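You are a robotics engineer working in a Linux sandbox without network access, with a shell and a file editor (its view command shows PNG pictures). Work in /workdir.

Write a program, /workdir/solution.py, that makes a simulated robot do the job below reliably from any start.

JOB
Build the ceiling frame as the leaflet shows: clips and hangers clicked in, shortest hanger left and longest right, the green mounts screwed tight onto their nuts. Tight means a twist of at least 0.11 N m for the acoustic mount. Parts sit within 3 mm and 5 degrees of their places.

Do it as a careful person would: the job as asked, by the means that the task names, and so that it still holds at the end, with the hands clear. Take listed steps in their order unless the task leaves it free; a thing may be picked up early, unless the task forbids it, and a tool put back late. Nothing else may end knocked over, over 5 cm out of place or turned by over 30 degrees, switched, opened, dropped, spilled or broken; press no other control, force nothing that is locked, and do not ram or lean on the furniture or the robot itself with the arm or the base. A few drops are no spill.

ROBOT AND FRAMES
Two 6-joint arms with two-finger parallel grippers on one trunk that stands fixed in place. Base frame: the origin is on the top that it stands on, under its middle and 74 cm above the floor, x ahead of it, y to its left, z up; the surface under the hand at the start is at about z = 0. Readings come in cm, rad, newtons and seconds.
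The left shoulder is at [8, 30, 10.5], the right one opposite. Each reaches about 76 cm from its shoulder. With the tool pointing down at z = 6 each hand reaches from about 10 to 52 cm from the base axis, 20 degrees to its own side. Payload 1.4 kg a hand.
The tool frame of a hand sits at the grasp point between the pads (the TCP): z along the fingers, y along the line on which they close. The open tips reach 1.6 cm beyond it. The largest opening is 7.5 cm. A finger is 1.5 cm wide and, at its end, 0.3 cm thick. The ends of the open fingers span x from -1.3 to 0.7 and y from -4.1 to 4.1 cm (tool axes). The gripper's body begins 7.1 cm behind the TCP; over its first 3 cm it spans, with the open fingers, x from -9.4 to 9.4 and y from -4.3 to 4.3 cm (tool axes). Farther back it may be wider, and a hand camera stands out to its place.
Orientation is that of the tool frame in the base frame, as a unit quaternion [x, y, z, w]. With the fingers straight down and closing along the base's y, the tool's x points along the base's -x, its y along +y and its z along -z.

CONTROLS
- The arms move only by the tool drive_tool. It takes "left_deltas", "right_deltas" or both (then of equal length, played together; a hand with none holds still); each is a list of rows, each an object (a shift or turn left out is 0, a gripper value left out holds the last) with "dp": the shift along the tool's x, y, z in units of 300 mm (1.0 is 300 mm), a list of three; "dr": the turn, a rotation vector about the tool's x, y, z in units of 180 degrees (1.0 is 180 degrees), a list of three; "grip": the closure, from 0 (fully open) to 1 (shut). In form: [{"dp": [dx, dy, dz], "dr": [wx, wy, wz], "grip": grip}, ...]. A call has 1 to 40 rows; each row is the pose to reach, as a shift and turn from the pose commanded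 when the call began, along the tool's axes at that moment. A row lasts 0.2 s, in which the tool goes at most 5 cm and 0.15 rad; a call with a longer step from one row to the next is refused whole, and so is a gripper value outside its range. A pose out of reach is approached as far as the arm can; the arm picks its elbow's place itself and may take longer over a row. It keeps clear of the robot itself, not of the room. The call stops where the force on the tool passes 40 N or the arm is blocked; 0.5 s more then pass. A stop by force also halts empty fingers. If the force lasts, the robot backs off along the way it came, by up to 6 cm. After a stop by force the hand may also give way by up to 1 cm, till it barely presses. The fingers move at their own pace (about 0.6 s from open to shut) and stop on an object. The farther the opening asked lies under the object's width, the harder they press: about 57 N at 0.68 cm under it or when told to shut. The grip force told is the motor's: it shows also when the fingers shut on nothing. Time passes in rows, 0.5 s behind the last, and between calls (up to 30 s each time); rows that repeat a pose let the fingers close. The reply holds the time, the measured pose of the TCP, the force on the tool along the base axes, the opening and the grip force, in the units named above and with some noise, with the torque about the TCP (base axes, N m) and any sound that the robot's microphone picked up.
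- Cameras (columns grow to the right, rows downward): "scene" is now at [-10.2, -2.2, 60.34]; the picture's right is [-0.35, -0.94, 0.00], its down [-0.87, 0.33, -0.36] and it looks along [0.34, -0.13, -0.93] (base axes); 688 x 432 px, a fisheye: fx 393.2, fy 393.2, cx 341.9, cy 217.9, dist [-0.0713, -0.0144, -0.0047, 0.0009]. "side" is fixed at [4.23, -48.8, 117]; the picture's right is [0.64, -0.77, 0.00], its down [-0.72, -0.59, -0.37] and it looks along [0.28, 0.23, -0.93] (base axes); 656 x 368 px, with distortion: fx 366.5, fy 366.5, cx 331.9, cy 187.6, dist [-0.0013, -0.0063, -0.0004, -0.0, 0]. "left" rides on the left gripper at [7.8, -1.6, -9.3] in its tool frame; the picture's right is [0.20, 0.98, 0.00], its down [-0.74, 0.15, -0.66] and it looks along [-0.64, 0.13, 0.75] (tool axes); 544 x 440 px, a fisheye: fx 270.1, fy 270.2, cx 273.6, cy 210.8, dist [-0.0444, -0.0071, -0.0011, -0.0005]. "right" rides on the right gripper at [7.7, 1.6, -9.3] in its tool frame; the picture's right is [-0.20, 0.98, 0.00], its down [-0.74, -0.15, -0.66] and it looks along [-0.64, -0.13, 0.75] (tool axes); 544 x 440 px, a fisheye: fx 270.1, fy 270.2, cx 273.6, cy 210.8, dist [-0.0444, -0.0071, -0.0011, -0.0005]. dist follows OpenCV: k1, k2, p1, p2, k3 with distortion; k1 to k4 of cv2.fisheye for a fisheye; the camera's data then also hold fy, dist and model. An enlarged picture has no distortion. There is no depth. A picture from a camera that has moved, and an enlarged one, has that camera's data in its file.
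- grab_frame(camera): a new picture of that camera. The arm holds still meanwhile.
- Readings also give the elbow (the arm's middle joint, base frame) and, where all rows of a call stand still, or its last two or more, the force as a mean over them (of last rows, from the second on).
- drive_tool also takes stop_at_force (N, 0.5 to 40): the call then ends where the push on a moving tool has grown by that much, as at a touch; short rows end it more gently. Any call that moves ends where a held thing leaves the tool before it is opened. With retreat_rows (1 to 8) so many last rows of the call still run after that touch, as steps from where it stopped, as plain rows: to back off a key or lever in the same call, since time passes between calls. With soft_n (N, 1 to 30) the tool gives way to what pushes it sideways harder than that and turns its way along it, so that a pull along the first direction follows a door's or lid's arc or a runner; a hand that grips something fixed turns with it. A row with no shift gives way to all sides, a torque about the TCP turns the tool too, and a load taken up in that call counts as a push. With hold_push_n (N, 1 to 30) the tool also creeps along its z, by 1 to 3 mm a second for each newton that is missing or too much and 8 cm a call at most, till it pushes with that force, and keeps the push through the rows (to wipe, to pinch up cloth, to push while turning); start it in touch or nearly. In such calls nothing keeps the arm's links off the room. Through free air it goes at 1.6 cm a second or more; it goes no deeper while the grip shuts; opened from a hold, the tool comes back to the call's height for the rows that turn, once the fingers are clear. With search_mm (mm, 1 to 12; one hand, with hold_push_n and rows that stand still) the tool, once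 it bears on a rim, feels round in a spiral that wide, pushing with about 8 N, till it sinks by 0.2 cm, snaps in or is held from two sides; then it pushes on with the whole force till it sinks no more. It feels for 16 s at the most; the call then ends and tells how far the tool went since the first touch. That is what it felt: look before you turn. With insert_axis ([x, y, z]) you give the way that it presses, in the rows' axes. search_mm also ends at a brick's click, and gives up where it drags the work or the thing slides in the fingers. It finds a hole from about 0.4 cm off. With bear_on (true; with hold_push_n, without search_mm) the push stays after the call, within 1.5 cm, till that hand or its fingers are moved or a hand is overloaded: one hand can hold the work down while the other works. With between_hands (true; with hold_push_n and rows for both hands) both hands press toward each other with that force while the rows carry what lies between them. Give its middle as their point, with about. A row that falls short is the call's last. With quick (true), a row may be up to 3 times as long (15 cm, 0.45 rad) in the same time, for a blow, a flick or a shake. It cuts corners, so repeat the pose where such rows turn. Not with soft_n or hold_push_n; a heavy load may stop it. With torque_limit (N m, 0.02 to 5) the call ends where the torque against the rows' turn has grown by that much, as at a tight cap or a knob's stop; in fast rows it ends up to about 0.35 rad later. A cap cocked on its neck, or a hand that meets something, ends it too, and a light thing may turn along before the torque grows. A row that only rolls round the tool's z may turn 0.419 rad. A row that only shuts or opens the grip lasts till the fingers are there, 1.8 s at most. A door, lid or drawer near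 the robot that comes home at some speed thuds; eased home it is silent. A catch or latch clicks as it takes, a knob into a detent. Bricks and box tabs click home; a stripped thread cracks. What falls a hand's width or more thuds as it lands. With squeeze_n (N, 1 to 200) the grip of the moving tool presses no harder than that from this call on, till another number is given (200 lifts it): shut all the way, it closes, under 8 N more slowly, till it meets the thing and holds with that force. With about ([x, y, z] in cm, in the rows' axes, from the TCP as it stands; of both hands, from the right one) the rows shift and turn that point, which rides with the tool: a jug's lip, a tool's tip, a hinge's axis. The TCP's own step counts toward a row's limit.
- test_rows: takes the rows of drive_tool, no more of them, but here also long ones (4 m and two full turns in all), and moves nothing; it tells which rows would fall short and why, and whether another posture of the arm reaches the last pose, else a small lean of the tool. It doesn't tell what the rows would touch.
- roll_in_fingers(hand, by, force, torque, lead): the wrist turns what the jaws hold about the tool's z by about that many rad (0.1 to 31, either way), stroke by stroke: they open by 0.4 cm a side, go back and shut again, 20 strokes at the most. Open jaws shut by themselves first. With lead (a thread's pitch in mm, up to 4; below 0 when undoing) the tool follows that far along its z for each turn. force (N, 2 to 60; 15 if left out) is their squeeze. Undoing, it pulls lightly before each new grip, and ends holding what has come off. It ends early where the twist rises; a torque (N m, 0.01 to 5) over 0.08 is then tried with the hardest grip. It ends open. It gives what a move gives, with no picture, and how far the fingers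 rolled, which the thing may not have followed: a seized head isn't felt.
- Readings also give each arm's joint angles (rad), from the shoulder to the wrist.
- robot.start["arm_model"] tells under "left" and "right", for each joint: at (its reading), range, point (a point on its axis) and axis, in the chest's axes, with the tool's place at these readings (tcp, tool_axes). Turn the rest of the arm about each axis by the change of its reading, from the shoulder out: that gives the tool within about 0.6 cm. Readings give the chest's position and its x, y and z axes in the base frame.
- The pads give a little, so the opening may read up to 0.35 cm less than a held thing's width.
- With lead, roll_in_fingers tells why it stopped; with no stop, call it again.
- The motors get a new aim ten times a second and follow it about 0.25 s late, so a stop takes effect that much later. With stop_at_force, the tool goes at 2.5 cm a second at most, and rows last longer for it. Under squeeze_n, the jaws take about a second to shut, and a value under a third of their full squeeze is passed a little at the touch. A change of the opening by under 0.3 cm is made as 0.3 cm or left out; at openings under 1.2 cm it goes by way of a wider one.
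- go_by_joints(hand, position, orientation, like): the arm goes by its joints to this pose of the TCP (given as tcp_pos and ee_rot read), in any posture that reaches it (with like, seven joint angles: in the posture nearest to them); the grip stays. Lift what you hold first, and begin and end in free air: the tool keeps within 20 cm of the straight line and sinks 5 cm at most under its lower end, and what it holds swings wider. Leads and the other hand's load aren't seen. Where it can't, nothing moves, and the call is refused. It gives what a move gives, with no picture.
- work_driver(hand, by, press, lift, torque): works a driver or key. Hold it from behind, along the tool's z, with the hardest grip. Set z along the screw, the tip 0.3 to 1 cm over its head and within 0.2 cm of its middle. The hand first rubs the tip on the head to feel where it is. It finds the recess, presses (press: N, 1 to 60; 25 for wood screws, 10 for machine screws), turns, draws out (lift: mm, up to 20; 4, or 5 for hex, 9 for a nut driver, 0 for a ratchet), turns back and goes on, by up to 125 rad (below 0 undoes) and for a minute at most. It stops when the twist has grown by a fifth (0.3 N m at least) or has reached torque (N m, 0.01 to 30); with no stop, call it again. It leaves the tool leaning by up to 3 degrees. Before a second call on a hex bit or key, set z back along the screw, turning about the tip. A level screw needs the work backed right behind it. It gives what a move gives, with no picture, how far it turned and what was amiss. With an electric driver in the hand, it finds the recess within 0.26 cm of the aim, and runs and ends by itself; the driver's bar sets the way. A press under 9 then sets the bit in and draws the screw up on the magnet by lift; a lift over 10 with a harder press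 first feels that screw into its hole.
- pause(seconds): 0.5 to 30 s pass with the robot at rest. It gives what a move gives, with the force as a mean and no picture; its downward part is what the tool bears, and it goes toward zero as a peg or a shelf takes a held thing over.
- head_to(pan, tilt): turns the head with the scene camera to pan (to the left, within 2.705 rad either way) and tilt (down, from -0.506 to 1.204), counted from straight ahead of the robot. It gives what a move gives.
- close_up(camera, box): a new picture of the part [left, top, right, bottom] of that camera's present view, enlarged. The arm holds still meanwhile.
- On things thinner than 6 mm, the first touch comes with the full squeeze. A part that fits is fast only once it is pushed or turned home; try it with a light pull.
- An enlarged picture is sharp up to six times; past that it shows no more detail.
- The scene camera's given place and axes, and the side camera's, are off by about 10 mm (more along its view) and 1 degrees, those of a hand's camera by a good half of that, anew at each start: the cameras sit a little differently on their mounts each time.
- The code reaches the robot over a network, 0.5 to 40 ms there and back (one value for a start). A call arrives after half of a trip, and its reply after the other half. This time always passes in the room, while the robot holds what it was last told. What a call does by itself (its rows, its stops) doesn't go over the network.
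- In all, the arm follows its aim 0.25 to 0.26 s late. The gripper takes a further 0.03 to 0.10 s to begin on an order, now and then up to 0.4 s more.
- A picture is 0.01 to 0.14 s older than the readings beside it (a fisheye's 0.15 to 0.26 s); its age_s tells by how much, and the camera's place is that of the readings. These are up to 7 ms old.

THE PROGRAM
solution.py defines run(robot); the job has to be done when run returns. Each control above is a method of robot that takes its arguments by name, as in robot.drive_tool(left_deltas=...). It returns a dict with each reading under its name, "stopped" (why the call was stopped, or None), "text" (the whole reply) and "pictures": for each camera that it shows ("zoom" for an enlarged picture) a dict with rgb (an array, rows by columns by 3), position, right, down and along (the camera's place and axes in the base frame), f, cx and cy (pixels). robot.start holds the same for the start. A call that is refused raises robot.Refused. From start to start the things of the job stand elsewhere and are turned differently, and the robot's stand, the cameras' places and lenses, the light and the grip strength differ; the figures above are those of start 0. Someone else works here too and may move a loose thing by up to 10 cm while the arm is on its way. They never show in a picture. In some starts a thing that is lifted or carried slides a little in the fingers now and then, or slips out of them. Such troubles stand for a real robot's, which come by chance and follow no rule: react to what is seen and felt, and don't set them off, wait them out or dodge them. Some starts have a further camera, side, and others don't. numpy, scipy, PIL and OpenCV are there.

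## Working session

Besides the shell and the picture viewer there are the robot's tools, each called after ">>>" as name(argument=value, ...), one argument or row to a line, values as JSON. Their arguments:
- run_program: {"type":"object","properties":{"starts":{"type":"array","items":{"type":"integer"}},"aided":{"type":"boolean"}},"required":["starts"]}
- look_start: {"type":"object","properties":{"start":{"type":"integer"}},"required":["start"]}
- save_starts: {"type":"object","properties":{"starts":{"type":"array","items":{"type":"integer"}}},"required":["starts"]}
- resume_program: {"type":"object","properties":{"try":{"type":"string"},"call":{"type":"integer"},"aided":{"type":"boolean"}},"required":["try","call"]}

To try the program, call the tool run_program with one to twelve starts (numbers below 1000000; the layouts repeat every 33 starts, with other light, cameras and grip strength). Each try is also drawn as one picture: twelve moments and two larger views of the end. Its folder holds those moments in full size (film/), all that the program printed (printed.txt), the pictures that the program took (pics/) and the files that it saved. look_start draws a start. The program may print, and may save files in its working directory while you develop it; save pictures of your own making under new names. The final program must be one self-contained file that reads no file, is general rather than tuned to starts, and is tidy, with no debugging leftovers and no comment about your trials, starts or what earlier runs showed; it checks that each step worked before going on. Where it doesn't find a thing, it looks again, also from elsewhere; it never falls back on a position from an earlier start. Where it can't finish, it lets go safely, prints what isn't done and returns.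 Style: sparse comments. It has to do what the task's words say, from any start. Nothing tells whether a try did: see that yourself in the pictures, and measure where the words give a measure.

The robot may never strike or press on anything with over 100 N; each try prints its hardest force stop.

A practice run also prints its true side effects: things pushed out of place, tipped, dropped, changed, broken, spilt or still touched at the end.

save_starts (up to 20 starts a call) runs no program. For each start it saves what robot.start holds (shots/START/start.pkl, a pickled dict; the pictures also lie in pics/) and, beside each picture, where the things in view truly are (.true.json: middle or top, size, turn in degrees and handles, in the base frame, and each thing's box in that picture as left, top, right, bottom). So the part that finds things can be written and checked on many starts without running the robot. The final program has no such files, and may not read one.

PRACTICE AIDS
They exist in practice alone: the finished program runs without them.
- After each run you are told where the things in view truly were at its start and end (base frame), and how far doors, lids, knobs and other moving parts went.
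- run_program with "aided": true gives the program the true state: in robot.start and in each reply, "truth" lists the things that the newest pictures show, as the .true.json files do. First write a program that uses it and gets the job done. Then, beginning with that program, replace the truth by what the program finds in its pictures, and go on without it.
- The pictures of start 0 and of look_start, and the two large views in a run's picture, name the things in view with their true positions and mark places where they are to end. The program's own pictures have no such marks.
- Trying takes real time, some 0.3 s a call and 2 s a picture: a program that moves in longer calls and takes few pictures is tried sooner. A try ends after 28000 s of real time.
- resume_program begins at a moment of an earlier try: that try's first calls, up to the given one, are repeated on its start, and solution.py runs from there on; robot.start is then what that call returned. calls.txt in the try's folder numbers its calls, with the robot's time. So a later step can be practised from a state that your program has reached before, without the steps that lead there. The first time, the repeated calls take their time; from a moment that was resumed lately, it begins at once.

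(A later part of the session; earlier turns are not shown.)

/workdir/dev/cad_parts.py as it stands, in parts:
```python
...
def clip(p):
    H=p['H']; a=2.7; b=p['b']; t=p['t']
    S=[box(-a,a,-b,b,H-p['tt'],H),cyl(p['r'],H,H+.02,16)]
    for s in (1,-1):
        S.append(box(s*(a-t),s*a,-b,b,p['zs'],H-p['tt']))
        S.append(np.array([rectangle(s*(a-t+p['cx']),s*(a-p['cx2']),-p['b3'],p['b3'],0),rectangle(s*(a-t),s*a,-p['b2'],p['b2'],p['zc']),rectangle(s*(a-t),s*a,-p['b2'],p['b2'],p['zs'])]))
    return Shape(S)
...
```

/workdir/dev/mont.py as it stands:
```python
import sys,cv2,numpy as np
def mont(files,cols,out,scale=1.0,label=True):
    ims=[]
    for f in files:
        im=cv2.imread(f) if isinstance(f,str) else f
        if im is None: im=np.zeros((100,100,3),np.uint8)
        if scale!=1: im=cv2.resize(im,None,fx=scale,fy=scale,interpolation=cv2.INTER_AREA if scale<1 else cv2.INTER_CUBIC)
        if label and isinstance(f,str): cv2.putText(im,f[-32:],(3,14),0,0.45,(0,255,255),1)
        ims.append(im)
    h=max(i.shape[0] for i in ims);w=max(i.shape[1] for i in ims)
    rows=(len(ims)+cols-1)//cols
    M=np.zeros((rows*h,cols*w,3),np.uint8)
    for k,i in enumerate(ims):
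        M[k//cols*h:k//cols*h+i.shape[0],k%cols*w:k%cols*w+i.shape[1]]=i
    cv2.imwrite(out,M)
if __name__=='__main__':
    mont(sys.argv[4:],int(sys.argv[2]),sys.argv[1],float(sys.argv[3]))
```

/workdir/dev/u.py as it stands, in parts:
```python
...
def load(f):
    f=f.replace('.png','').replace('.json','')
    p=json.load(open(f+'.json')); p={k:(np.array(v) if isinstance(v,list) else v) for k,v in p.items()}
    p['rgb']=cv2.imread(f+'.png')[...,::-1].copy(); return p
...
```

View /workdir/start0/pics/000_scene.png

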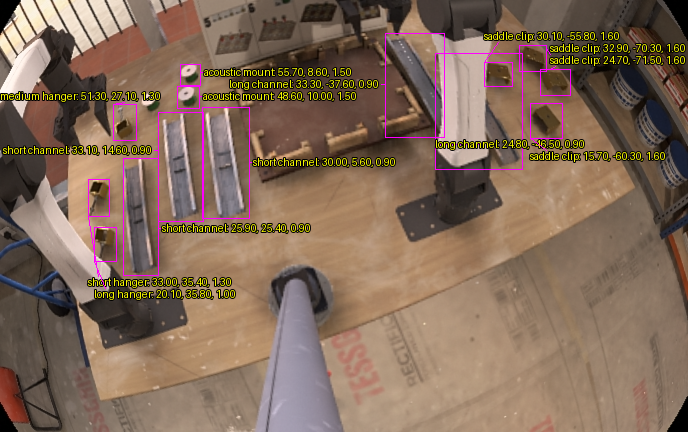

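```bash
cd /workdir; cat solution.py | head -80; cat dev/cal3.py; cat dev/cad_f2.py; cat shots/0/pics/*scene*.true.json | head -c 1500; ls shots/0 shots/0/pics; ls runs/005_start1/pics | wc -l
```

```text
import numpy as np, cv2, time, pickle
from scipy.spatial.transform import Rotation as Rot
DOWN=np.diag([-1.,1,-1])
def Rz(a): return Rot.from_euler('z',a,degrees=True).as_matrix()
def Ry(a): return Rot.from_euler('y',a,degrees=True).as_matrix()
def Rx(a): return Rot.from_euler('x',a,degrees=True).as_matrix()
class B:
    def __init__(s,robot):
        s.r=robot; s.last=robot.start; s.log=[]; s.n=0
    def call(s,name,**k):
        t=time.time()
        r=getattr(s.r,name)(**k); s.n+=1
        if 'left_tcp_pos' in r: s.last=r
        s.log.append((name,k,{a:b for a,b in r.items() if a!='pictures'},{c:{a:b for a,b in p.items() if a!='rgb'} for c,p in r['pictures'].items()}))
        return r
    def pose(s,h):
        return np.array(s.last[h+'_tcp_pos']),Rot.from_quat(s.last[h+'_ee_rot']).as_matrix()
    def move(s,h,p,R=None,grip=None,step=4.0,hold=1,**k):
        p0,R0=s.pose(h)
        if R is None: R=R0
        d=R0.T@(np.array(p,float)-p0); w=Rot.from_matrix(R0.T@R).as_rotvec()
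        n=int(max(1,np.ceil(np.linalg.norm(d)/step),np.ceil(np.linalg.norm(w)/0.13)))
        rows=[{'dp':list(d*i/n/30),'dr':list(w*i/n/np.pi)} for i in list(range(1,n+1))+[n]*hold]
        if grip is not None:
            for r in rows: r['grip']=grip
        r=s.call('drive_tool',**{h+'_deltas':rows},**k)
        p1,R1=s.pose(h)
        print(s.n,'move',h,np.round(p,2),'err',np.round(p1-p,2),np.round(Rot.from_matrix(R1@R.T).as_rotvec(degrees=True),2),r['stopped'],r[h+'_wrist_force'],list(r['pictures']))
        return r
    def save(s): pickle.dump(s.log,open('log.pkl','wb'))
def ik(h,p,R):
    """returns joint angles (left convention) or None"""
    base=np.array([6,30 if h=='left' else -30,10.5])
    W=np.array(p,float)-R@np.array([4.39,0,16.62])-base
    az=np.arctan2(W[1],W[0]); c,s=np.cos(az),np.sin(az)
    Rl=np.array([[c,s,0],[-s,c,0],[0,0,1]])@R
    z=Rl[:,2]; lean=np.arcsin(z[1]); pitch=np.arctan2(z[0],z[2])%(2*np.pi)
    r=np.hypot(W[0],W[1])-2-7.41*np.sin(pitch); hgt=W[2]-7.41*np.cos(pitch)
    d=np.hypot(r,hgt); L1,L2=26.4,25.22
    if d>L1+L2: return None
    bend=np.arccos(np.clip((d*d-L1*L1-L2*L2)/(2*L1*L2),-1,1))
    j2=np.arctan2(r,hgt)-np.arctan2(L2*np.sin(bend),L1+L2*np.cos(bend))
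    j4=bend+0.2403; j5=pitch-j2-j4
    x0=np.array([np.cos(pitch),0,-np.sin(pitch)]); y0=np.cross(z,x0)
    roll=np.arctan2(Rl[:,0]@y0,Rl[:,0]@x0)
    return np.array([az,j2,j4,j5,lean,roll])
def ok(h,p,R,m=0.03):
    q=ik(h,p,R)
    return q is not None and abs(q[3])<1.536-m and abs(q[5])<2.059-m and 0.4<q[2]<3.0 and abs(q[0])<2.5
def run(robot):
    b=B(robot)
    import io,contextlib
    def aim(p,half):
        c=np.array([-8,0,62.]); d=np.array(p)-c
        b.call('head_to',pan=float(np.arctan2(d[1],d[0])),tilt=float(min(1.2,np.arctan2(-d[2],np.hypot(d[0],d[1])))))
        b.call('close_up',camera='scene',box=[342-half,218-half,342+half,218+half])
    with contextlib.redirect_stdout(io.StringIO()):
        for h in ('left','right'):
            s=1 if h=='left' else -1
            b.move(h,[30,30*s,14],DOWN)
            b.move(h,[22,10*s,14],Rz(-60*s)@DOWN)
            for g in (0,.35,.65,1):
                p,R=b.pose(h); b.move(h,p,R,grip=g,hold=4)
                b.call('close_up',camera=h,box=[92,100,452,440])
            b.move(h,[30,30*s,14],DOWN,grip=0)
        for roll in (0,45,90,-45,-90):
            R=Rz(-70)@Ry(-75)@Rz(roll)@DOWN
            b.move('left',[22,-5,30],R); b.move('left',[22,-5,30],R)
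            aim(np.array([22,-5,30])-R[:,2]*6,100)
    b.save()
exec(open('dev/cal2.py').read().split('for (s,h),V in D')[0])
for (s,h),V in D.items():
    V=[v for v in V if v['sc']>.44]
    for v in V:
        v['P'],v['A'],t=axes(h,v['q']); v['tau']=torque(v['P'],v['A'],t); v['X']=inv(v['tool'])@v['cam']
    B0=V[0]['cam']@V[0]['T']
    def res(x,mode):
        B=pose([B0[0,3]+x[0],B0[1,3]+x[1],0],rot('z',x[2])); out=[]
        for v in V:
            dq=x[9:15]+x[15:21]*v['tau']; T=np.eye(4)
            if 'b' in mode: T=pose([6,v['P'][0][1],x[21]])@twist(np.r_[0,0,0,np.radians(x[22:24]),0])@pose([-6,-v['P'][0][1],0])
            if 'z' in mode: T=pose([0,0,x[21]])
            if 'f' in mode: p=v['P'][0]*[1,1,0]; T=T@pose(p)@twist(np.r_[0,0,0,v['A'][1]*np.radians(x[24]+x[25]*v['tau'][1])])@pose(-p)
            if 's' in mode: dq=dq+x[26:32]*(np.array(v['q'])[[0,1,3,4,5,6]]-[0,.4,1.5,1,1.57,0])
            if 'p' in mode: dq=dq+x[26:32]*np.tanh(v['tau']/.05)
            for p,a,d in zip(v['P'],v['A'],dq): T=T@pose(p)@twist(np.r_[0,0,0,a*np.radians(d)])@pose(-p)
            C=T@v['cam']@twist(np.r_[x[3:6],np.radians(x[6:9])])
            e=untwist(inv(C@inv(v['X']))@B@inv(v['T'])@inv(v['X'])); out.append(e*[10,10,10,57.3*3,57.3*3,57.3*3])
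        return np.r_[np.ravel(out),x[3:]*.3]
    print(s,h)
    for mode in ('','z','b','f','s','p','bp','bs'):
        r=least_squares(res,np.zeros(32),args=(mode,),loss='soft_l1'); e=r.fun[:6*len(V)].reshape(-1,6)/[1,1,1,3,3,3]; x=r.x
        print(' %3s %5.1f'%(mode,r.cost),e.std(0),*(('k',x[16:21],x[21:26],x[26:]) if len(mode)==2 else ()))
import sys,time; sys.path.insert(0,'dev')
from u import *; from geo0 import *; from mont import mont
np.set_printoptions(precision=2,suppress=True)
def fing(p,w=7.49):
    S=[]
    for s in (1,-1):
        ring=lambda i,z: [(p[f'a{i}'],s*w/2,z),(p[f'b{i}'],s*w/2,z),(p[f'b{i}'],s*(w/2+p[f'u{i}']),z),(p[f'a{i}']-p[f'c{i}'],s*(w/2+p[f't{i}']),z)]
        S+=[np.array([ring(0,1.6),ring(1,p['z1'])]),np.array([ring(1,p['z1']),ring(2,p['z2'])])]
    return Shape(S)
P=dict(a0=.6,b0=-.4,t0=.2,u0=.2,c0=0,z1=-.6,a1=.65,b1=-2.1,t1=.65,u1=.5,c1=0,z2=-4.3,a2=.7,b2=-5.0,t2=2.6,u2=1.5,c2=0)
def Xn(h):
    s=np.sign(h); R=np.array([[-.2*s,.98,0],[-.74,-.15*s,-.66],[-.64,-.13*s,.75]]).T; U,_,V=np.linalg.svd(R); return pose([7.75,h,-9.35],U@V)
items=[('006_start1/pics/008',-1.6),('006_start1/pics/022',-1.6),('006_start1/pics/086',1.6),('005_start1/pics/020',-1.6),('005_start1/pics/026',1.6),('006_start1/pics/053',-1.6)]
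items+=[(f[5:-9],1.6) for f in sorted(glob.glob('runs/007_start0/pics/*zoom.png'))[:2]]+[(f[5:-9],-1.6) for f in sorted(glob.glob('runs/007_start7/pics/*zoom.png'))[2:4]]+[(f[5:-9],1.6) for f in sorted(glob.glob('runs/007_start7/pics/*zoom.png'))[-2:]]
views=[View(load('runs/'+f+'_zoom')) for f,h in items]; Ts=[]
for v,(f,h) in zip(views,items): Ts.append(search(v,fing(P),inv(Xn(h)),np.diag([.6,.6,.6,.005,.005,.005])**2))
for it in range(2):
    P,Ts,sc=cadfit(fing,P,['b0','t0','z1','b1','t1','z2','b2','t2'],views,Ts,[None]*len(views),iters=4,R=10,prior=30)
print({k:round(float(x),2) for k,x in P.items()})
for (f,h),T,s in zip(items,Ts,sc): print(f,s,inv(T)[:3,3],np.degrees(untwist(inv(Xn(h))@inv(T))[3:]))
mont([draw(v,fing(P),T,px=3)[250:,:,::-1].copy() for v,T in list(zip(views,Ts))[:6]],3,'out/m.png')
{"time_s": 0.0, "things": [{"name": "long channel", "centre": [33.3, -37.6, 0.9], "size": [30.0, 4.7, 1.8], "yaw": 177.0, "tilt": 0, "foot_top_z": [0.0, 1.8], "box": [385, 33, 444, 137]}, {"name": "long channel", "centre": [24.8, -46.5, 0.9], "size": [30.0, 4.7, 1.8], "yaw": -3.0, "tilt": 0, "foot_top_z": [0.0, 1.8], "box": [435, 53, 522, 169]}, {"name": "short channel", "centre": [30.0, 5.6, 0.9], "size": [23.0, 4.7, 1.8], "yaw": -5.0, "tilt": 0, "foot_top_z": [0.0, 1.8], "box": [202, 107, 249, 218]}, {"name": "short channel", "centre": [33.1, 14.6, 0.9], "size": [23.0, 4.7, 1.8], "yaw": -3.0, "tilt": 0, "foot_top_z": [0.0, 1.8], "box": [158, 112, 203, 221]}, {"name": "short channel", "centre": [25.9, 25.4, 0.9], "size": [23.0, 4.7, 1.8], "yaw": -2.0, "tilt": 0, "foot_top_z": [0.0, 1.8], "box": [123, 158, 158, 275]}, {"name": "saddle clip", "centre": [15.7, -60.3, 1.6], "size": [5.4, 4.2, 3.1], "yaw": -174.0, "tilt": 0, "foot_top_z": [0.0, 3.1], "box": [530, 103, 562, 138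]}, {"name": "saddle clip", "centre": [24.7, -71.5, 1.6], "size": [5.4, 4.2, 3.1], "yaw": -103.0, "tilt": 0, "foot_top_z": [0.0, 3.1], "box": [540, 69, 570, 95]}, {"name": "saddle clip", "centre": [30.1, -55.8, 1.6], "size": [5.4, 4.2, 3.1], "yaw": -113.0, "tilt": 0, "foot_top_z": [0.0, 3.1], "box": [484, 62, 512, 86]}, {"name": "saddle clip", "centre": [32.9, -70.3, 1.6], "size": [5.4, 4.2, 3.1], "yaw": 54.0, "tilt": 0, "foot_top_z": [0.0, 3.1], "box": [519, 45, 546, 71]}, {"name": "saddle clip", "centre": shots/0:
pics
start.pkl

shots/0/pics:
000_left.json
000_left.png
000_left.true.json
000_right.json
000_right.png
000_right.true.json
000_scene.json
000_scene.png
000_scene.true.json
000_side.json
000_side.png
000_side.true.json
30
```

```bash
cd /workdir; python3 dev/mont.py out/m.png 3 0.8 runs/005_start1/pics/023_zoom.png runs/005_start1/pics/026_zoom.png runs/005_start1/pics/017_zoom.png runs/006_start1/pics/048_zoom.png runs/006_start1/pics/057_zoom.png runs/006_start1/pics/077_zoom.png
```

```text
(no output)
```

View /workdir/out/m.png

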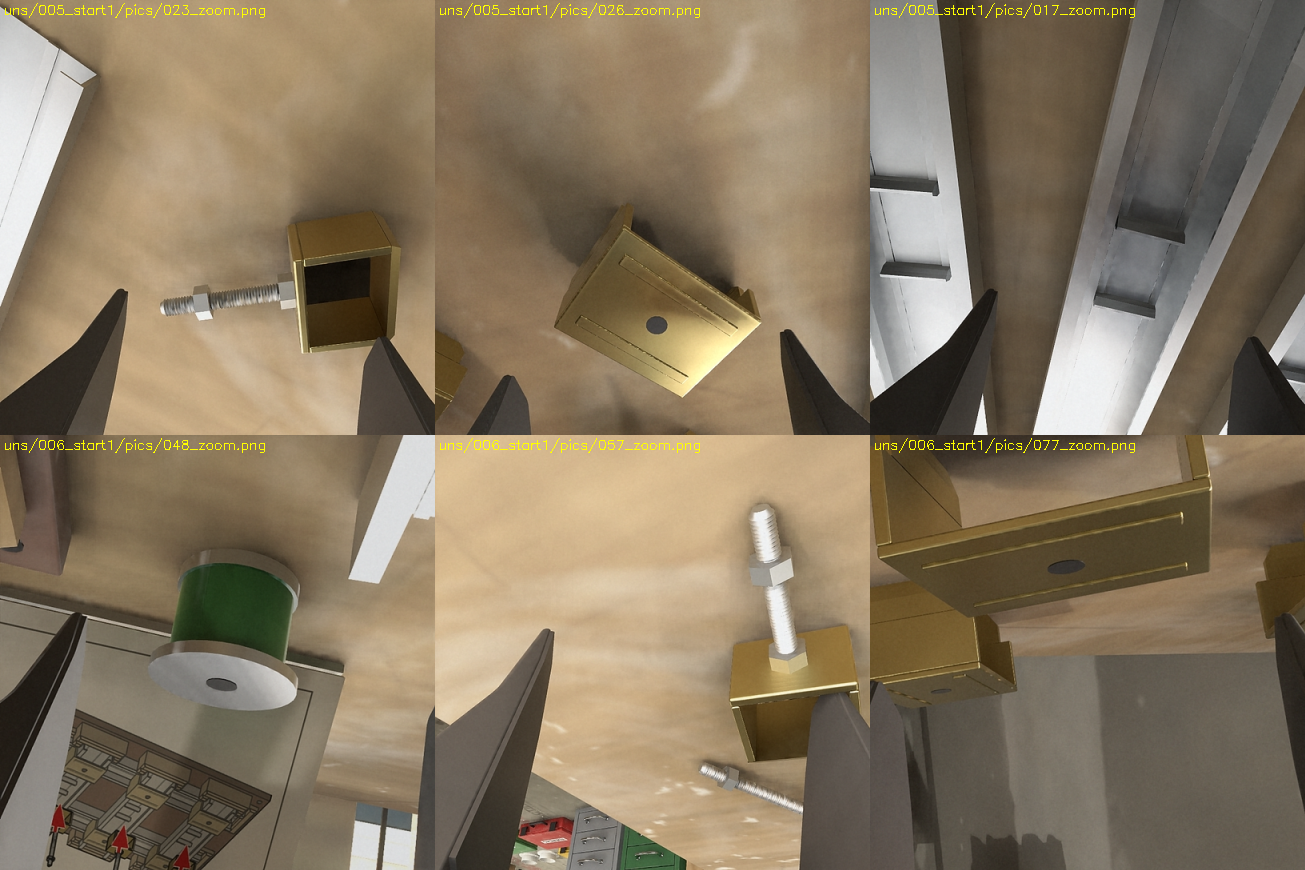

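```bash
cd /workdir; sed -n 1,22p dev/cal2.py; python3 - <<'E'
import pickle,json,glob,collections,numpy as np
s=pickle.load(open('shots/0/start.pkl','rb'))
print({k:v for k,v in s.items() if k not in('pictures','arm_model','text','truth')})
print({k:v for k,v in s['pictures']['left'].items() if k!='rgb'})
for j in s['arm_model']['left']['joints'] if 'joints' in s['arm_model']['left'] else [s['arm_model']['left']]: print(j)
c=collections.Counter()
for f in glob.glob('shots/*/pics/*.true.json'):
    for t in json.load(open(f))['things']: c[t['name']]+=1
print(c)
E
python3 dev/mont.py out/m.png 3 0.62 shots/{2,5,9,11,14,20,23,27,31}/pics/000_scene.png
```

```text
import sys,time; sys.path.insert(0,'dev')
from u import *; from geo0 import *
from scipy.optimize import least_squares
np.set_printoptions(precision=2,suppress=True,linewidth=170)
D=pickle.load(open('out/cal.pkl','rb'))
AM=pickle.load(open('shots/0/start.pkl','rb'))['arm_model']
def axes(h,q):
    m=AM[h]; T=pose([0,0,10.5]); P=[];A=[]
    for j in (0,1,3,4,5,6):
        p=np.array(m['point'][j]); a=np.array(m['axis'][j]); a/=np.linalg.norm(a)
        P.append(apply(T,p)); A.append(T[:3,:3]@a)
        T=T@pose(p)@twist(np.r_[0,0,0,a*(q[j]-m['at'][j])])@pose(-p)
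    return np.array(P),np.array(A),T@pose(m['tcp'],np.array(m['tool_axes']).T)
def torque(P,A,tool):
    com=[(P[1]+P[2])/2,(P[2]+P[3])/2,P[4],apply(tool,[-3,0,-10])]; ms=[1.4,1.0,.45,.9]; fr=[1,2,3,5]
    return np.array([sum(m*A[j]@np.cross(c-P[j],[0,0,-.0981]) for c,m,f in zip(com,ms,fr) if f>=j) for j in range(6)])
for (s,h),V in D.items():
    V=[v for v in V if v['sc']>.5]
    for v in V:
        v['P'],v['A'],t=axes(h,v['q']); v['tau']=torque(v['P'],v['A'],t); v['X']=inv(v['tool'])@v['cam']; v['fk']=untwist(inv(t)@v['tool'])
    X=V[0]['X']; print(s,h,'X',X[:3,3],np.std([untwist(inv(X)@v['X']) for v in V],0)*[10,10,10,57,57,57],'fk',np.std([v['fk'] for v in V],0)*[10,10,10,57,57,57])
    B0=V[0]['cam']@V[0]['T']
{'stopped': None, 'clock': 0.0, 'left_tcp_pos': [39.67, 29.64, 11.66], 'left_ee_rot': [0.0, 1.0, -0.003, -0.007], 'left_wrist_force': [-1.3, -0.8, 0.1], 'left_wrist_torque': [0.01, -0.02, -0.01], 'left_grip_width': 7.5, 'left_finger_force': 0.0, 'left_joint angles': [0.007, 0.44, 0.0, 1.323, 1.393, 1.566, 0.007], 'left_elbow': [19.2, 29.89, 34.4], 'right_tcp_pos': [39.66, -29.69, 12.19], 'right_ee_rot': [0.0, 1.0, 0.002, -0.013], 'right_wrist_force': [-0.3, -0.3, -0.1], 'right_wrist_torque': [0.02, -0.03, 0.0], 'right_grip_width': 7.5, 'right_finger_force': 0.1, 'right_joint angles': [0.007, 0.452, 0.0, 1.286, 1.429, 1.567, 0.007], 'right_elbow': [19.49, -29.9, 34.31], 'chest position': [0.02, -0.01, 10.49], 'chest axes': [[1.0, 0.0, 0.0], [0.0, 1.0, 0.0], [0.0, 0.0, 1.0]], 'head pan, tilt': [-0.363, 1.201]}
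{'position': array([32.05, 28.13, 21.14]), 'right': array([-0.2032,  0.9791, -0.0033]), 'down': array([0.7456, 0.1569, 0.6477]), 'along': array([ 0.6347,  0.1292, -0.7619]), 'f': 270.1, 'cx': 273.6, 'cy': 210.8, 'fy': 270.2, 'dist': array([-0.0444, -0.0071, -0.0011, -0.0005]), 'model': 'fisheye', 'age_s': 0.214}
{'at': [0.00733, 0.43895, 0.0, 1.32296, 1.3933, 1.56608, 0.00716], 'range': [[-2.58309, 3.01942], [-1.53589, 2.05949], [0.0, 0.0], [0.03491, 3.05433], [-1.53589, 1.53589], [0.03491, 3.10669], [-2.05949, 2.05949]], 'point': [[6.0, 30.0, -4.09], [8.0, 29.98, 0.0], [8.0, 29.98, 0.0], [19.22, 29.9, 23.9], [44.41, 29.72, 25.14], [48.26, 29.69, 17.68], [44.26, 29.7, 14.21]], 'axis': [[0.0, 0.0, -1.0], [0.0073, 1.0, 0.0], [0.0, 0.0, 0.0], [0.0073, 1.0, 0.0], [0.0073, 1.0, 0.0], [0.9999, -0.0073, -0.0137], [0.0137, 0.0047, 0.9999]], 'slides': [False, False, False, False, False, False, False], 'tcp': [39.69, 29.64, 1.17], 'tool_axes': [[-0.9999, 0.0001, 0.0137], [0.0001, 1.0, -0.0047], [-0.0137, -0.0047, -0.9999]]}
Counter({'saddle clip': 792, 'short channel': 396, 'long channel': 264, 'acoustic mount': 264, 'short hanger': 132, 'medium hanger': 132, 'long hanger': 132})
```

View /workdir/out/m.png

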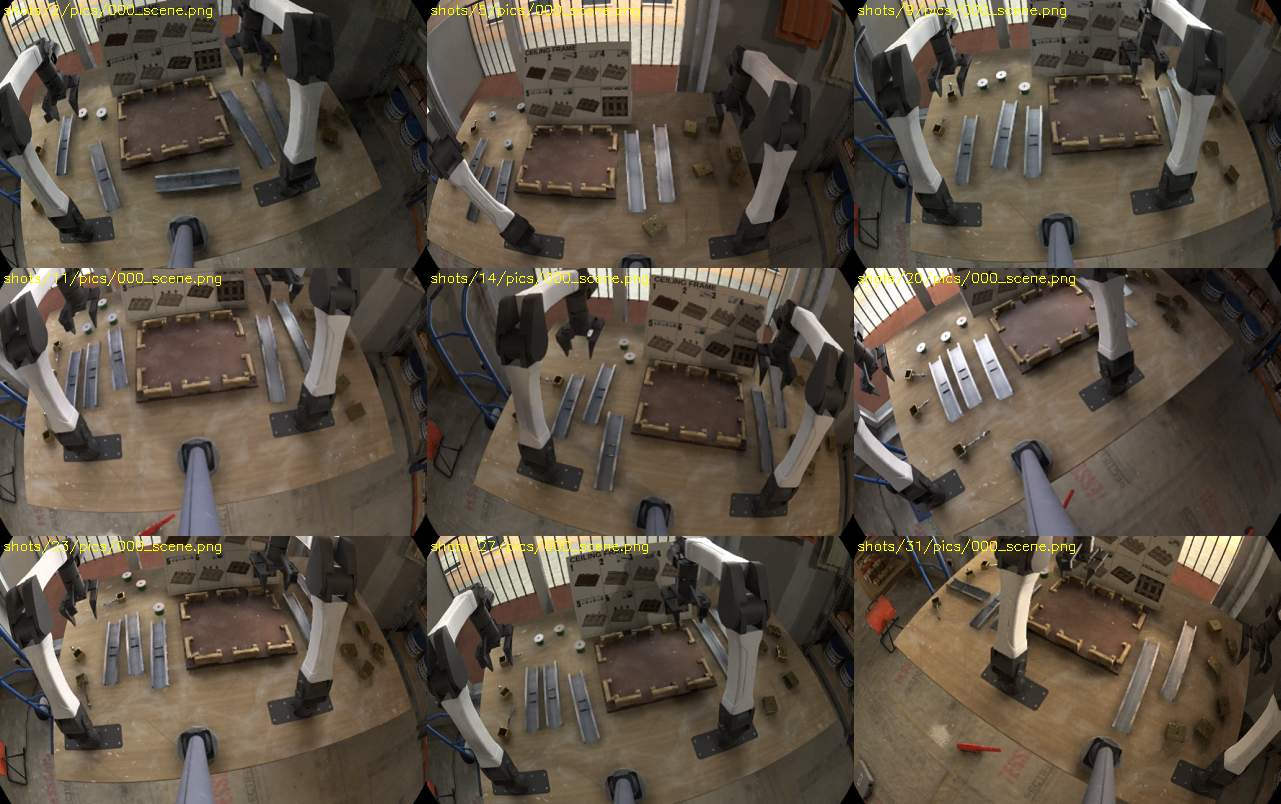

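```bash
cd /workdir; mkdir -p src; cat > src/00_geometry.py <<'E'
"""Builds the ceiling frame: channels, clips, hangers and mounts, in the leaflet's order.

Lengths are in cm. Poses are 4x4 matrices; twists are (shift, rotation vector).
"""
import itertools

import cv2
import numpy as np
from scipy.spatial.transform import Rotation

DEG = np.pi / 180


class Trouble(Exception):
    """A step did not work."""


# ---------------------------------------------------------------- geometry

def shift(x=0.0, y=0.0, z=0.0):
    T = np.eye(4)
    T[:3, 3] = x, y, z
    return T


def turn(axis, angle):
    """Rotation about x, y or z by an angle, or by an array of angles."""
    i = 'xyz'.index(axis)
    j, k = (i + 1) % 3, (i + 2) % 3
    T = np.zeros(np.shape(angle) + (4, 4))
    T[..., i, i] = T[..., 3, 3] = 1
    T[..., j, j] = T[..., k, k] = np.cos(angle)
    T[..., k, j] = np.sin(angle)
    T[..., j, k] = -T[..., k, j]
    return T


def inv(T):
    out = np.zeros_like(T)
    out[..., :3, :3] = np.swapaxes(T[..., :3, :3], -1, -2)
    out[..., :3, 3:] = -out[..., :3, :3] @ T[..., :3, 3:]
    out[..., 3, 3] = 1
    return out


def apply(T, points):
    return np.asarray(points) @ np.swapaxes(T[..., :3, :3], -1, -2) + T[..., None, :3, 3]


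def twist(x):
    x = np.asarray(x, float)
    T = np.zeros(x.shape[:-1] + (4, 4))
    T[..., :3, :3] = Rotation.from_rotvec(x[..., 3:]).as_matrix()
    T[..., :3, 3] = x[..., :3]
    T[..., 3, 3] = 1
    return T


def untwist(T):
    return np.concatenate([T[..., :3, 3], Rotation.from_matrix(T[..., :3, :3]).as_rotvec()], -1)


def adjoint(T):
    """Takes a small twist in the frame T to the frame that T is given in."""
    R = T[:3, :3]
    return np.block([[R, np.cross(T[:3, 3], R.T).T], [np.zeros((3, 3)), R]])


def moved(cov, T):
    A = adjoint(T)
    return A @ cov @ A.T


def spread(shifts, degrees):
    """Covariance of a twist."""
    return np.diag(np.r_[np.broadcast_to(shifts, 3), np.broadcast_to(degrees, 3) * DEG] ** 2)


def gap(A, B):
    """Distance and angle (degrees) between two poses."""
    x = untwist(inv(A) @ B)
    return np.linalg.norm(x[..., :3], axis=-1), np.linalg.norm(x[..., 3:], axis=-1) / DEG


def heading(T):
    return np.arctan2(T[1, 0] - T[0, 1], T[0, 0] + T[1, 1])


def flat(x, y, yaw):
    return shift(x, y) @ turn('z', yaw)


def rectangle(x0, x1, y0, y1, z, inset=0.0):
    x0, x1 = min(x0, x1) + inset, max(x0, x1) - inset
    y0, y1 = min(y0, y1) + inset, max(y0, y1) - inset
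    return np.array([(x0, y0, z), (x1, y0, z), (x1, y1, z), (x0, y1, z)])


def circle(r, z, n=24):
    a = np.arange(n) * 2 * np.pi / n
    return np.c_[r * np.cos(a), r * np.sin(a), np.full(n, z)]


def box(x0, x1, y0, y1, z0, z1):
    return np.array([rectangle(x0, x1, y0, y1, z0), rectangle(x0, x1, y0, y1, z1)])


def cylinder(r, z0, z1, n=24):
    return np.array([circle(r, z0, n), circle(r, z1, n)])


class Shape:
    """A body made of convex solids, each a stack of rings of corners."""

    def __init__(self, solids):
        self.solids = solids
        starts, ends, faces1, faces2, planes = [], [], [], [], []
        for S in solids:
            rings, n, _ = S.shape
            nxt = np.roll(S, -1, 1)
            sides = np.cross(nxt[1:] - S[:-1], S[1:] - nxt[:-1]).reshape(-1, 3)
            caps = [np.cross(S[i] - S[i].mean(0), nxt[i] - S[i].mean(0)).sum(0) for i in (0, -1)]
            normals = np.vstack([sides, caps])
            at = np.vstack([S[:-1].reshape(-1, 3), S[0, 0], S[-1, 0]])
            normals /= np.linalg.norm(normals, axis=1, keepdims=True)
            normals *= np.sign(((at - S.mean((0, 1))) * normals).sum(1))[:, None]
            planes.append(np.c_[normals, (normals * at).sum(1)])
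            sides = normals[:-2].reshape(rings - 1, n, 3)
            bands = np.concatenate([np.tile(normals[-2], (1, n, 1)), sides, np.tile(normals[-1], (1, n, 1))])
            starts += [S, S[:-1]]
            ends += [nxt, S[1:]]
            faces1 += [bands[:-1], sides]
            faces2 += [bands[1:], np.roll(sides, 1, 1)]
        self.starts, self.ends, self.faces1, self.faces2 = (
            np.vstack([a.reshape(-1, 3) for a in group]) for group in (starts, ends, faces1, faces2))
        self.smooth = (self.faces1 * self.faces2).sum(1) > 0.93
        self.planes = np.vstack(planes)
        self.first = np.cumsum([0] + [len(p) for p in planes[:-1]])
        self.low, self.high = self.starts.min(0), self.starts.max(0)
        self.middle = (self.low + self.high) / 2
        self.radius = np.linalg.norm(self.high - self.middle)

    def placed(self, T):
        return [apply(T, S) for S in self.solids]

    def hides(self, eye, points, slack=0.0):
        """Which points lie behind the body, grown by slack, as seen from eye."""
        rays = points - eye
        length = np.linalg.norm(rays, axis=1)
        hidden = np.linalg.norm(np.cross(rays, self.middle - eye), axis=1) < (self.radius + slack) * length
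        if hidden.any():
            rate = (self.planes[:, :3] @ rays[hidden].T).astype('f4') + np.float32(1e-9)
            t = (self.planes[:, 3:] - self.planes[:, :3] @ eye[:, None] + slack - 0.004).astype('f4') / rate
            enter = np.maximum.reduceat(np.where(rate < 0, t, 0), self.first)
            leave = np.minimum.reduceat(np.where(rate < 0, 9, t), self.first)
            hidden[hidden] = (enter < np.minimum(leave, 1 - 0.03 / length[hidden])).any(0)
        return hidden

    def edge_points(self, eye, step):
        """Edge numbers and fractions along them of points that face eye, about step rad apart."""
        sight = eye - (self.starts + self.ends) / 2
        far = np.linalg.norm(sight, axis=1)
        sight /= far[:, None]
        c1, c2 = (self.faces1 * sight).sum(1), (self.faces2 * sight).sum(1)
        shown = np.where(self.smooth, c1 * c2 < 0, np.maximum(c1, c2) > 0.05)
        n = np.linalg.norm(np.cross(self.ends - self.starts, sight), axis=1) / far / step
        n = np.where(shown & (n > 0.3), np.clip(n, 1, 150), 0).astype(int)
        edge = np.repeat(np.arange(len(n)), n)
        return edge, (np.arange(len(edge)) - np.repeat(np.cumsum(n) - n, n) + 0.5) / n[edge]

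    def at(self, edge, fraction):
        return self.starts[edge] + fraction[:, None] * (self.ends[edge] - self.starts[edge])
E
cat > src/20_vision.py <<'E'
# ---------------------------------------------------------------- vision

class View:
    """An undistorted picture. Poses here are those of a body in the camera's frame."""

    def __init__(self, picture):
        self.rgb = picture['rgb']
        self.f = picture['f']
        self.centre = np.array([picture['cx'], picture['cy']])
        self.given = camera_pose(picture)
        self.log = cv2.GaussianBlur(np.log(self.rgb.astype('f4') + 25), (0, 0), 0.8)
        self.edges = self.field = None

    def pixels(self, Q):
        return Q[..., :2] / np.maximum(Q[..., 2:], 0.1) * self.f + self.centre

    def inside(self, uv, margin=3):
        return ((uv > margin) & (uv < np.array(self.rgb.shape[1::-1]) - 1 - margin)).all(-1)

    def on_plane(self, camera, uv, z):
        rays = np.c_[(uv - self.centre) / self.f, np.ones(len(uv))] @ camera[:3, :3].T
        return camera[:2, 3] + rays[:, :2] * ((z - camera[2, 3]) / np.minimum(rays[:, 2:], -1e-3))

    def edge_pixels(self):
        """Pixels on edges, and the direction across each."""
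        if self.edges is None:
            gx, gy = (cv2.Sobel(self.log, cv2.CV_32F, d, 1 - d) / 4 for d in (1, 0))
            a, b, c = (gx * gx).sum(2), (gy * gy).sum(2), (gx * gy).sum(2)
            angle = 0.5 * np.arctan2(2 * c, a - b)
            size = 1000 * np.sqrt(0.5 * (a + b + np.hypot(a - b, 2 * c)))
            found = cv2.Canny((size * np.cos(angle)).astype('i2'), (size * np.sin(angle)).astype('i2'),
                              50, 90, L2gradient=True)
            v, u = np.nonzero(found)
            self.edges = np.c_[u, v], angle[v, u]
        return self.edges

    def outline(self, shape, T, cover=(), step=6):
        """The body's visible edge points, their pixels and the picture's direction across them."""
        edge, fraction = shape.edge_points(inv(T)[:3, 3], step / self.f)
        Q = apply(T, shape.at(edge, fraction))
        keep = (Q[:, 2] > 1) & self.inside(self.pixels(Q))
        for other, place, slack in list(cover) + [(shape, T, 0)]:
            back = inv(place)
            keep[keep] = ~other.hides(back[:3, 3], apply(back, Q[keep]), slack)
        edge, fraction = edge[keep], fraction[keep]
        uv = self.pixels(Q[keep])
        along = self.pixels(apply(T, shape.at(edge, fraction + 1e-3))) - uv
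        along /= np.linalg.norm(along, axis=1, keepdims=True) + 1e-12
        return shape.at(edge, fraction), uv, along[:, ::-1] * [1, -1]

    def crossings(self, uv, across, reach):
        """Offsets and weights of the strongest edges along short lines through uv."""
        steps = np.arange(-reach - 2, reach + 3)
        profile = 0
        for side in (-2, 0, 2):
            at = ((uv + side * across[:, ::-1] * [1, -1])[:, None] + steps[:, None] * across[:, None]).astype('f4')
            profile += cv2.remap(self.log, at[..., 0], at[..., 1], cv2.INTER_LINEAR,
                                 borderMode=cv2.BORDER_REPLICATE) / 3
        slope = np.linalg.norm(profile[:, 2:] - profile[:, :-2], axis=2)
        a, b, c = slope[:, :-2], slope[:, 1:-1], slope[:, 2:]
        strength = np.where((b >= a) & (b > c), b, 0)
        offset = steps[2:-2] + 0.5 * (a - c) / np.minimum(a - 2 * b + c, -1e-6)
        best = np.argsort(-strength, 1)[:, :6]
        strength = np.take_along_axis(strength, best, 1)
        return np.take_along_axis(offset, best, 1), (strength / (strength + 0.08)) ** 2

    def fit(self, shape, prior, cov, cover=(), start=None, reach=8):
        """Draws the body's edges onto the picture's, given its likely pose and the spread of that."""
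        T = prior if start is None else start
        stiffness = np.linalg.inv(cov)
        for reach in (reach, max(reach // 2, 4), 3):
            points, uv, across = self.outline(shape, T, cover)
            if len(points) < 12:
                return Fit(prior, np.zeros((6, 6)), 0.0, 0, 0.0)
            offsets, strengths = self.crossings(uv, across, reach)
            for width in np.geomspace(reach / 2, max(reach / 6, 0.8), 6):
                Q = apply(T, points)
                errors = offsets - ((self.pixels(Q) - uv) * across).sum(1)[:, None]
                votes = strengths * np.exp(-0.5 * (errors / width) ** 2)
                total = votes.sum(1)
                weight = total / (total + 0.15) * np.minimum(2 * total, 1)
                error = (votes * errors).sum(1) / (total + 1e-9)
                g = np.c_[across, -(across * Q[:, :2]).sum(1) / Q[:, 2]] * (self.f / Q[:, 2:]) @ T[:3, :3]
                J = np.c_[g, np.cross(points, g)]
                weighted = J.T * weight / max(1.2, width) ** 2
                away = untwist(inv(prior) @ T)
                T = T @ twist(np.linalg.solve(weighted @ J + stiffness, weighted @ error - stiffness @ away))
        return Fit(T, weighted @ J, weight.mean(), len(points), np.sqrt(away @ stiffness @ away))

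    def search(self, shape, prior, cov, cover=(), seed=0):
        """Tries many poses round the likely one and keeps that whose edges lie best."""
        points, _, across = self.outline(shape, prior, cover)
        if len(points) < 12:
            return prior
        if self.field is None:
            uv, angle = self.edge_pixels()
            self.field = edge_distances(uv[:, ::-1], angle, self.rgb.shape[:2])
        random = np.random.default_rng(seed)
        some = random.permutation(len(points))[:200]
        points = points[some].astype('f4')
        sector = sector_of(np.arctan2(across[some, 1], across[some, 0]))
        root = np.linalg.cholesky(cov).T
        tries = random.normal(size=(2000, 6))
        for width, keep, jitter in ((8, 80, .4), (6, 50, .25), (4, 30, .15), (3, 20, .08), (2, 1, 0)):
            uv = self.pixels(apply((prior @ twist(tries @ root)).astype('f4'), points))
            u, v = np.clip(uv + 0.5, 0, np.array(self.rgb.shape[1::-1]) - 1).astype(int).transpose(2, 0, 1)
            score = np.where(self.inside(uv, 0), np.exp(-self.field[sector, v, u] / width), 0.25).mean(1)
            tries = tries[np.argsort(0.002 * (tries ** 2).sum(1) - score)[:keep]]
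            tries = np.vstack([tries, np.repeat(tries, 800 // keep, 0)
                               + jitter * random.normal(size=(800 // keep * keep, 6))])
        return prior @ twist(tries[0] @ root)

    def locate(self, shape, prior, cov, cover=(), searches=2):
        starts = [prior] + [self.search(shape, prior, cov, cover, seed) for seed in range(searches)]
        fits = [self.fit(shape, prior, cov, cover, start) for start in starts]
        return max(fits, key=lambda fit: fit.score - 0.002 * fit.surprise ** 2)


class Fit:
    def __init__(self, pose, information, score, count, surprise):
        self.pose, self.information = pose, information
        self.score, self.count, self.surprise = score, count, surprise


def camera_pose(picture):
    U, _, V = np.linalg.svd(np.stack([picture['right'], picture['down'], picture['along']], 1))
    T = shift(*picture['position'])
    T[:3, :3] = U @ V
    return T


def sector_of(angle):
    return np.round(angle / np.pi * 12).astype(int) % 12


def edge_distances(cells, angle, size):
    """For each of twelve directions, the distance from each cell to an edge that runs so."""
    layers = []
    for k in range(12):
        near = np.abs((angle - k * np.pi / 12 + np.pi / 2) % np.pi - np.pi / 2) < 14 * DEG
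        empty = np.ones(size, 'u1')
        empty[tuple(cells[near].T)] = 0
        layers.append(np.minimum(cv2.distanceTransform(empty, cv2.DIST_L2, 3), 99))
    return np.array(layers)
E
cat > src/30_kinematics.py <<'E'
# ---------------------------------------------------------------- kinematics

JOINT_AXES = 'zyyyxz'
LINKS = [shift(2, 0, 10.5), shift(z=26.4), shift(z=25.22), shift(z=7.41), shift(), shift(4.39, 0, 16.62)]
LOW = np.array([-2.5, -1.53, 0.1, -1.29, -1.53, -2.055])
HIGH = np.array([2.5, 2.05, 2.8, 1.776, 1.53, 2.055])


def chain(base, q):
    """The frame behind each joint, and last the tool's."""
    frames, T = [], base
    for i, axis in enumerate(JOINT_AXES):
        frames.append(T @ turn(axis, q[..., i]))
        T = frames[-1] @ LINKS[i]
    return frames + [T]


def joints(base, tool):
    """Joint angles for tool poses; the elbow's angle is 0 where they are too far."""
    W = inv(base) @ tool @ inv(LINKS[5])
    x, y, z = np.moveaxis(W[..., :3, 3], -1, 0)
    swing = np.arctan2(y, x)
    W = turn('z', -swing) @ W
    pitch = np.arctan2(W[..., 0, 2], W[..., 2, 2]) % (2 * np.pi)
    lean = -np.arcsin(np.clip(W[..., 1, 2], -1, 1))
    roll = np.arctan2(W[..., 1, 0], W[..., 1, 1])
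    out, up = np.hypot(x, y) - 2 - 7.41 * np.sin(pitch), z - 10.5 - 7.41 * np.cos(pitch)
    elbow = np.arccos(np.clip((out ** 2 + up ** 2 - 26.4 ** 2 - 25.22 ** 2) / (2 * 26.4 * 25.22), -1, 1))
    shoulder = np.arctan2(out, up) - np.arctan2(25.22 * np.sin(elbow), 26.4 + 25.22 * np.cos(elbow))
    return np.stack([swing, shoulder, elbow, pitch - shoulder - elbow, lean, roll], -1)


def room_in_joints(q):
    return np.minimum(q - LOW, HIGH - q).min(-1)


def gravity_torques(q):
    frames = chain(np.eye(4), q)
    at = [T[..., :3, 3] for T in frames]
    weights = [(1, 1.4, (at[1] + at[2]) / 2), (2, 1.0, (at[2] + at[3]) / 2), (3, 0.45, at[4]),
               (5, 0.9, apply(frames[6], [[-3, 0, -10]])[..., 0, :])]
    return np.stack([
        sum((frames[j][..., :3, 'xyz'.index(axis)] * np.cross(where - at[j], [0, 0, -0.0981 * mass])).sum(-1)
            for last, mass, where in weights if last >= j)
        for j, axis in enumerate(JOINT_AXES)], -1)


class Calibration:
    """Learns, from where a camera finds itself to be, how it differs from what is read."""

    def __init__(self, model, mean, sigma, noise):
        self.model, self.noise = model, noise
        self.mean, self.stiffness = np.array(mean, float), np.diag(np.asarray(sigma, float) ** -2)
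        self.values, self.cov = self.mean.copy(), np.linalg.inv(self.stiffness)
        self.readings, self.poses, self.roots = [], [], []

    def slopes(self, readings):
        poses = self.model(self.values, readings)
        steps = 1e-5 * np.eye(len(self.values))
        return poses, np.stack([untwist(inv(poses) @ self.model(self.values + s, readings)) / 1e-5 for s in steps], -1)

    def predict(self, reading):
        """The camera's pose, and the covariance of that in its own frame."""
        poses, J = self.slopes(reading[None])
        return poses[0], J[0] @ self.cov @ J[0].T + self.noise

    def add(self, reading, pose, information):
        information = np.linalg.solve(np.eye(6) + information @ self.noise, information)
        size, axes = np.linalg.eigh((information + information.T) / 2)
        self.readings.append(reading)
        self.poses.append(pose)
        self.roots.append((axes * np.sqrt(np.maximum(size, 0))).T)
        readings, seen, roots = np.array(self.readings), np.array(self.poses), np.array(self.roots)
        for _ in range(2):
            poses, J = self.slopes(readings)
            error = (roots @ untwist(inv(poses) @ seen)[..., None])[..., 0]
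            trust = 1 / (1 + (error ** 2).sum(1) / 25) if len(seen) > 8 else np.ones(len(seen))
            J = roots @ J
            self.cov = np.linalg.inv(np.einsum('n,nia,nib->ab', trust, J, J) + self.stiffness)
            self.values += self.cov @ (np.einsum('n,nia,ni->a', trust, J, error)
                                       - self.stiffness @ (self.values - self.mean))
E
cat > dev/build.py <<'E'
import glob,sys
def source(): return '\n\n'.join(open(f).read() for f in sorted(glob.glob('/workdir/src/*.py')))
if __name__=='__main__':
    s=source()
    for f in sys.argv[1:]: s+='\n\n'+open(f).read()
    open('/workdir/solution.py','w').write(s); print(len(s.splitlines()),'lines')
E
cat > dev/env.py <<'E'
import sys,json,glob,pickle,time; sys.path.insert(0,'/workdir/dev')
for _f in sorted(glob.glob('/workdir/src/*.py')): exec(compile(open(_f).read(),_f,'exec'))
from u import load,pin,save
from mont import mont
np.set_printoptions(precision=2,suppress=True,linewidth=170)
def draw(view,shape,T,cover=(),im=None,sc=1,col=(0,255,0),step=3):
    if im is None: im=cv2.resize(view.rgb,None,fx=sc,fy=sc,interpolation=cv2.INTER_CUBIC)
    _,uv,_=view.outline(shape,T,cover,step)
    for u in (uv+.5)*sc-.5: im[int(round(u[1])),int(round(u[0]))]=col
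    return im
def show(ims,cols=3,sc=1,out='/workdir/out/m.png'): mont([np.ascontiguousarray(i[...,::-1]) for i in ims],cols,out,sc)
def deg(x): return np.r_[x[:3],x[3:]/DEG]
E
python3 - <<'E'
exec(open('dev/env.py').read())
import pickle
log=pickle.load(open('runs/008_start7/log.pkl','rb'))+pickle.load(open('runs/007_start7/log.pkl','rb'))
E=[]
for n,k,r,p in log:
    if 'left_tcp_pos' in r:
      for h,s in (('left',1),('right',-1)):
        T=shift(*r[h+'_tcp_pos']); T[:3,:3]=Rotation.from_quat(r[h+'_ee_rot']).as_matrix()
        q=joints(shift(6,30*s),T); j=np.array(r[h+'_joint angles'])
        q2=np.array([-s*j[0],j[1],j[3]-.2403,j[4]+.2403,0,0])
        E.append(np.r_[q[:4]-q2[:4],q[4]-s*(j[5]-np.pi/2),q[4]+s*(j[5]-np.pi/2),q[5]-s*j[6],q[5]+s*j[6],gap(chain(shift(6,30*s),q)[-1],T)])
np.set_printoptions(precision=4)
print(np.mean(E,0),np.std(E,0))
E
```

```text
[ 0.     -0.      0.0002 -0.0001  0.045   0.0001 -0.0971  0.0001  0.      0.    ] [0.0007 0.0007 0.001  0.001  0.1618 0.001  1.3723 0.0012 0.     0.    ]
```

```bash
cd /workdir; ls runs/008_start7/pics/*.png | head -20; python3 - <<'E'
exec(open('dev/env.py').read())
fs=sorted(glob.glob('runs/008_start7/pics/*zoom.png'))
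ims=[np.clip((load(f)['rgb']/255.)**.6*255,0,255).astype('u1') for f in fs[:4]+fs[4:5]+fs[6:7]]
show(ims,3,.85)
E
```

```text
runs/008_start7/pics/000_left.png
runs/008_start7/pics/000_right.png
runs/008_start7/pics/000_scene.png
runs/008_start7/pics/000_side.png
runs/008_start7/pics/005_zoom.png
runs/008_start7/pics/007_zoom.png
runs/008_start7/pics/009_zoom.png
runs/008_start7/pics/012_zoom.png
runs/008_start7/pics/018_zoom.png
runs/008_start7/pics/020_zoom.png
runs/008_start7/pics/023_zoom.png
runs/008_start7/pics/025_zoom.png
runs/008_start7/pics/031_zoom.png
runs/008_start7/pics/036_zoom.png
runs/008_start7/pics/041_zoom.png
runs/008_start7/pics/046_zoom.png
runs/008_start7/pics/051_zoom.png
```

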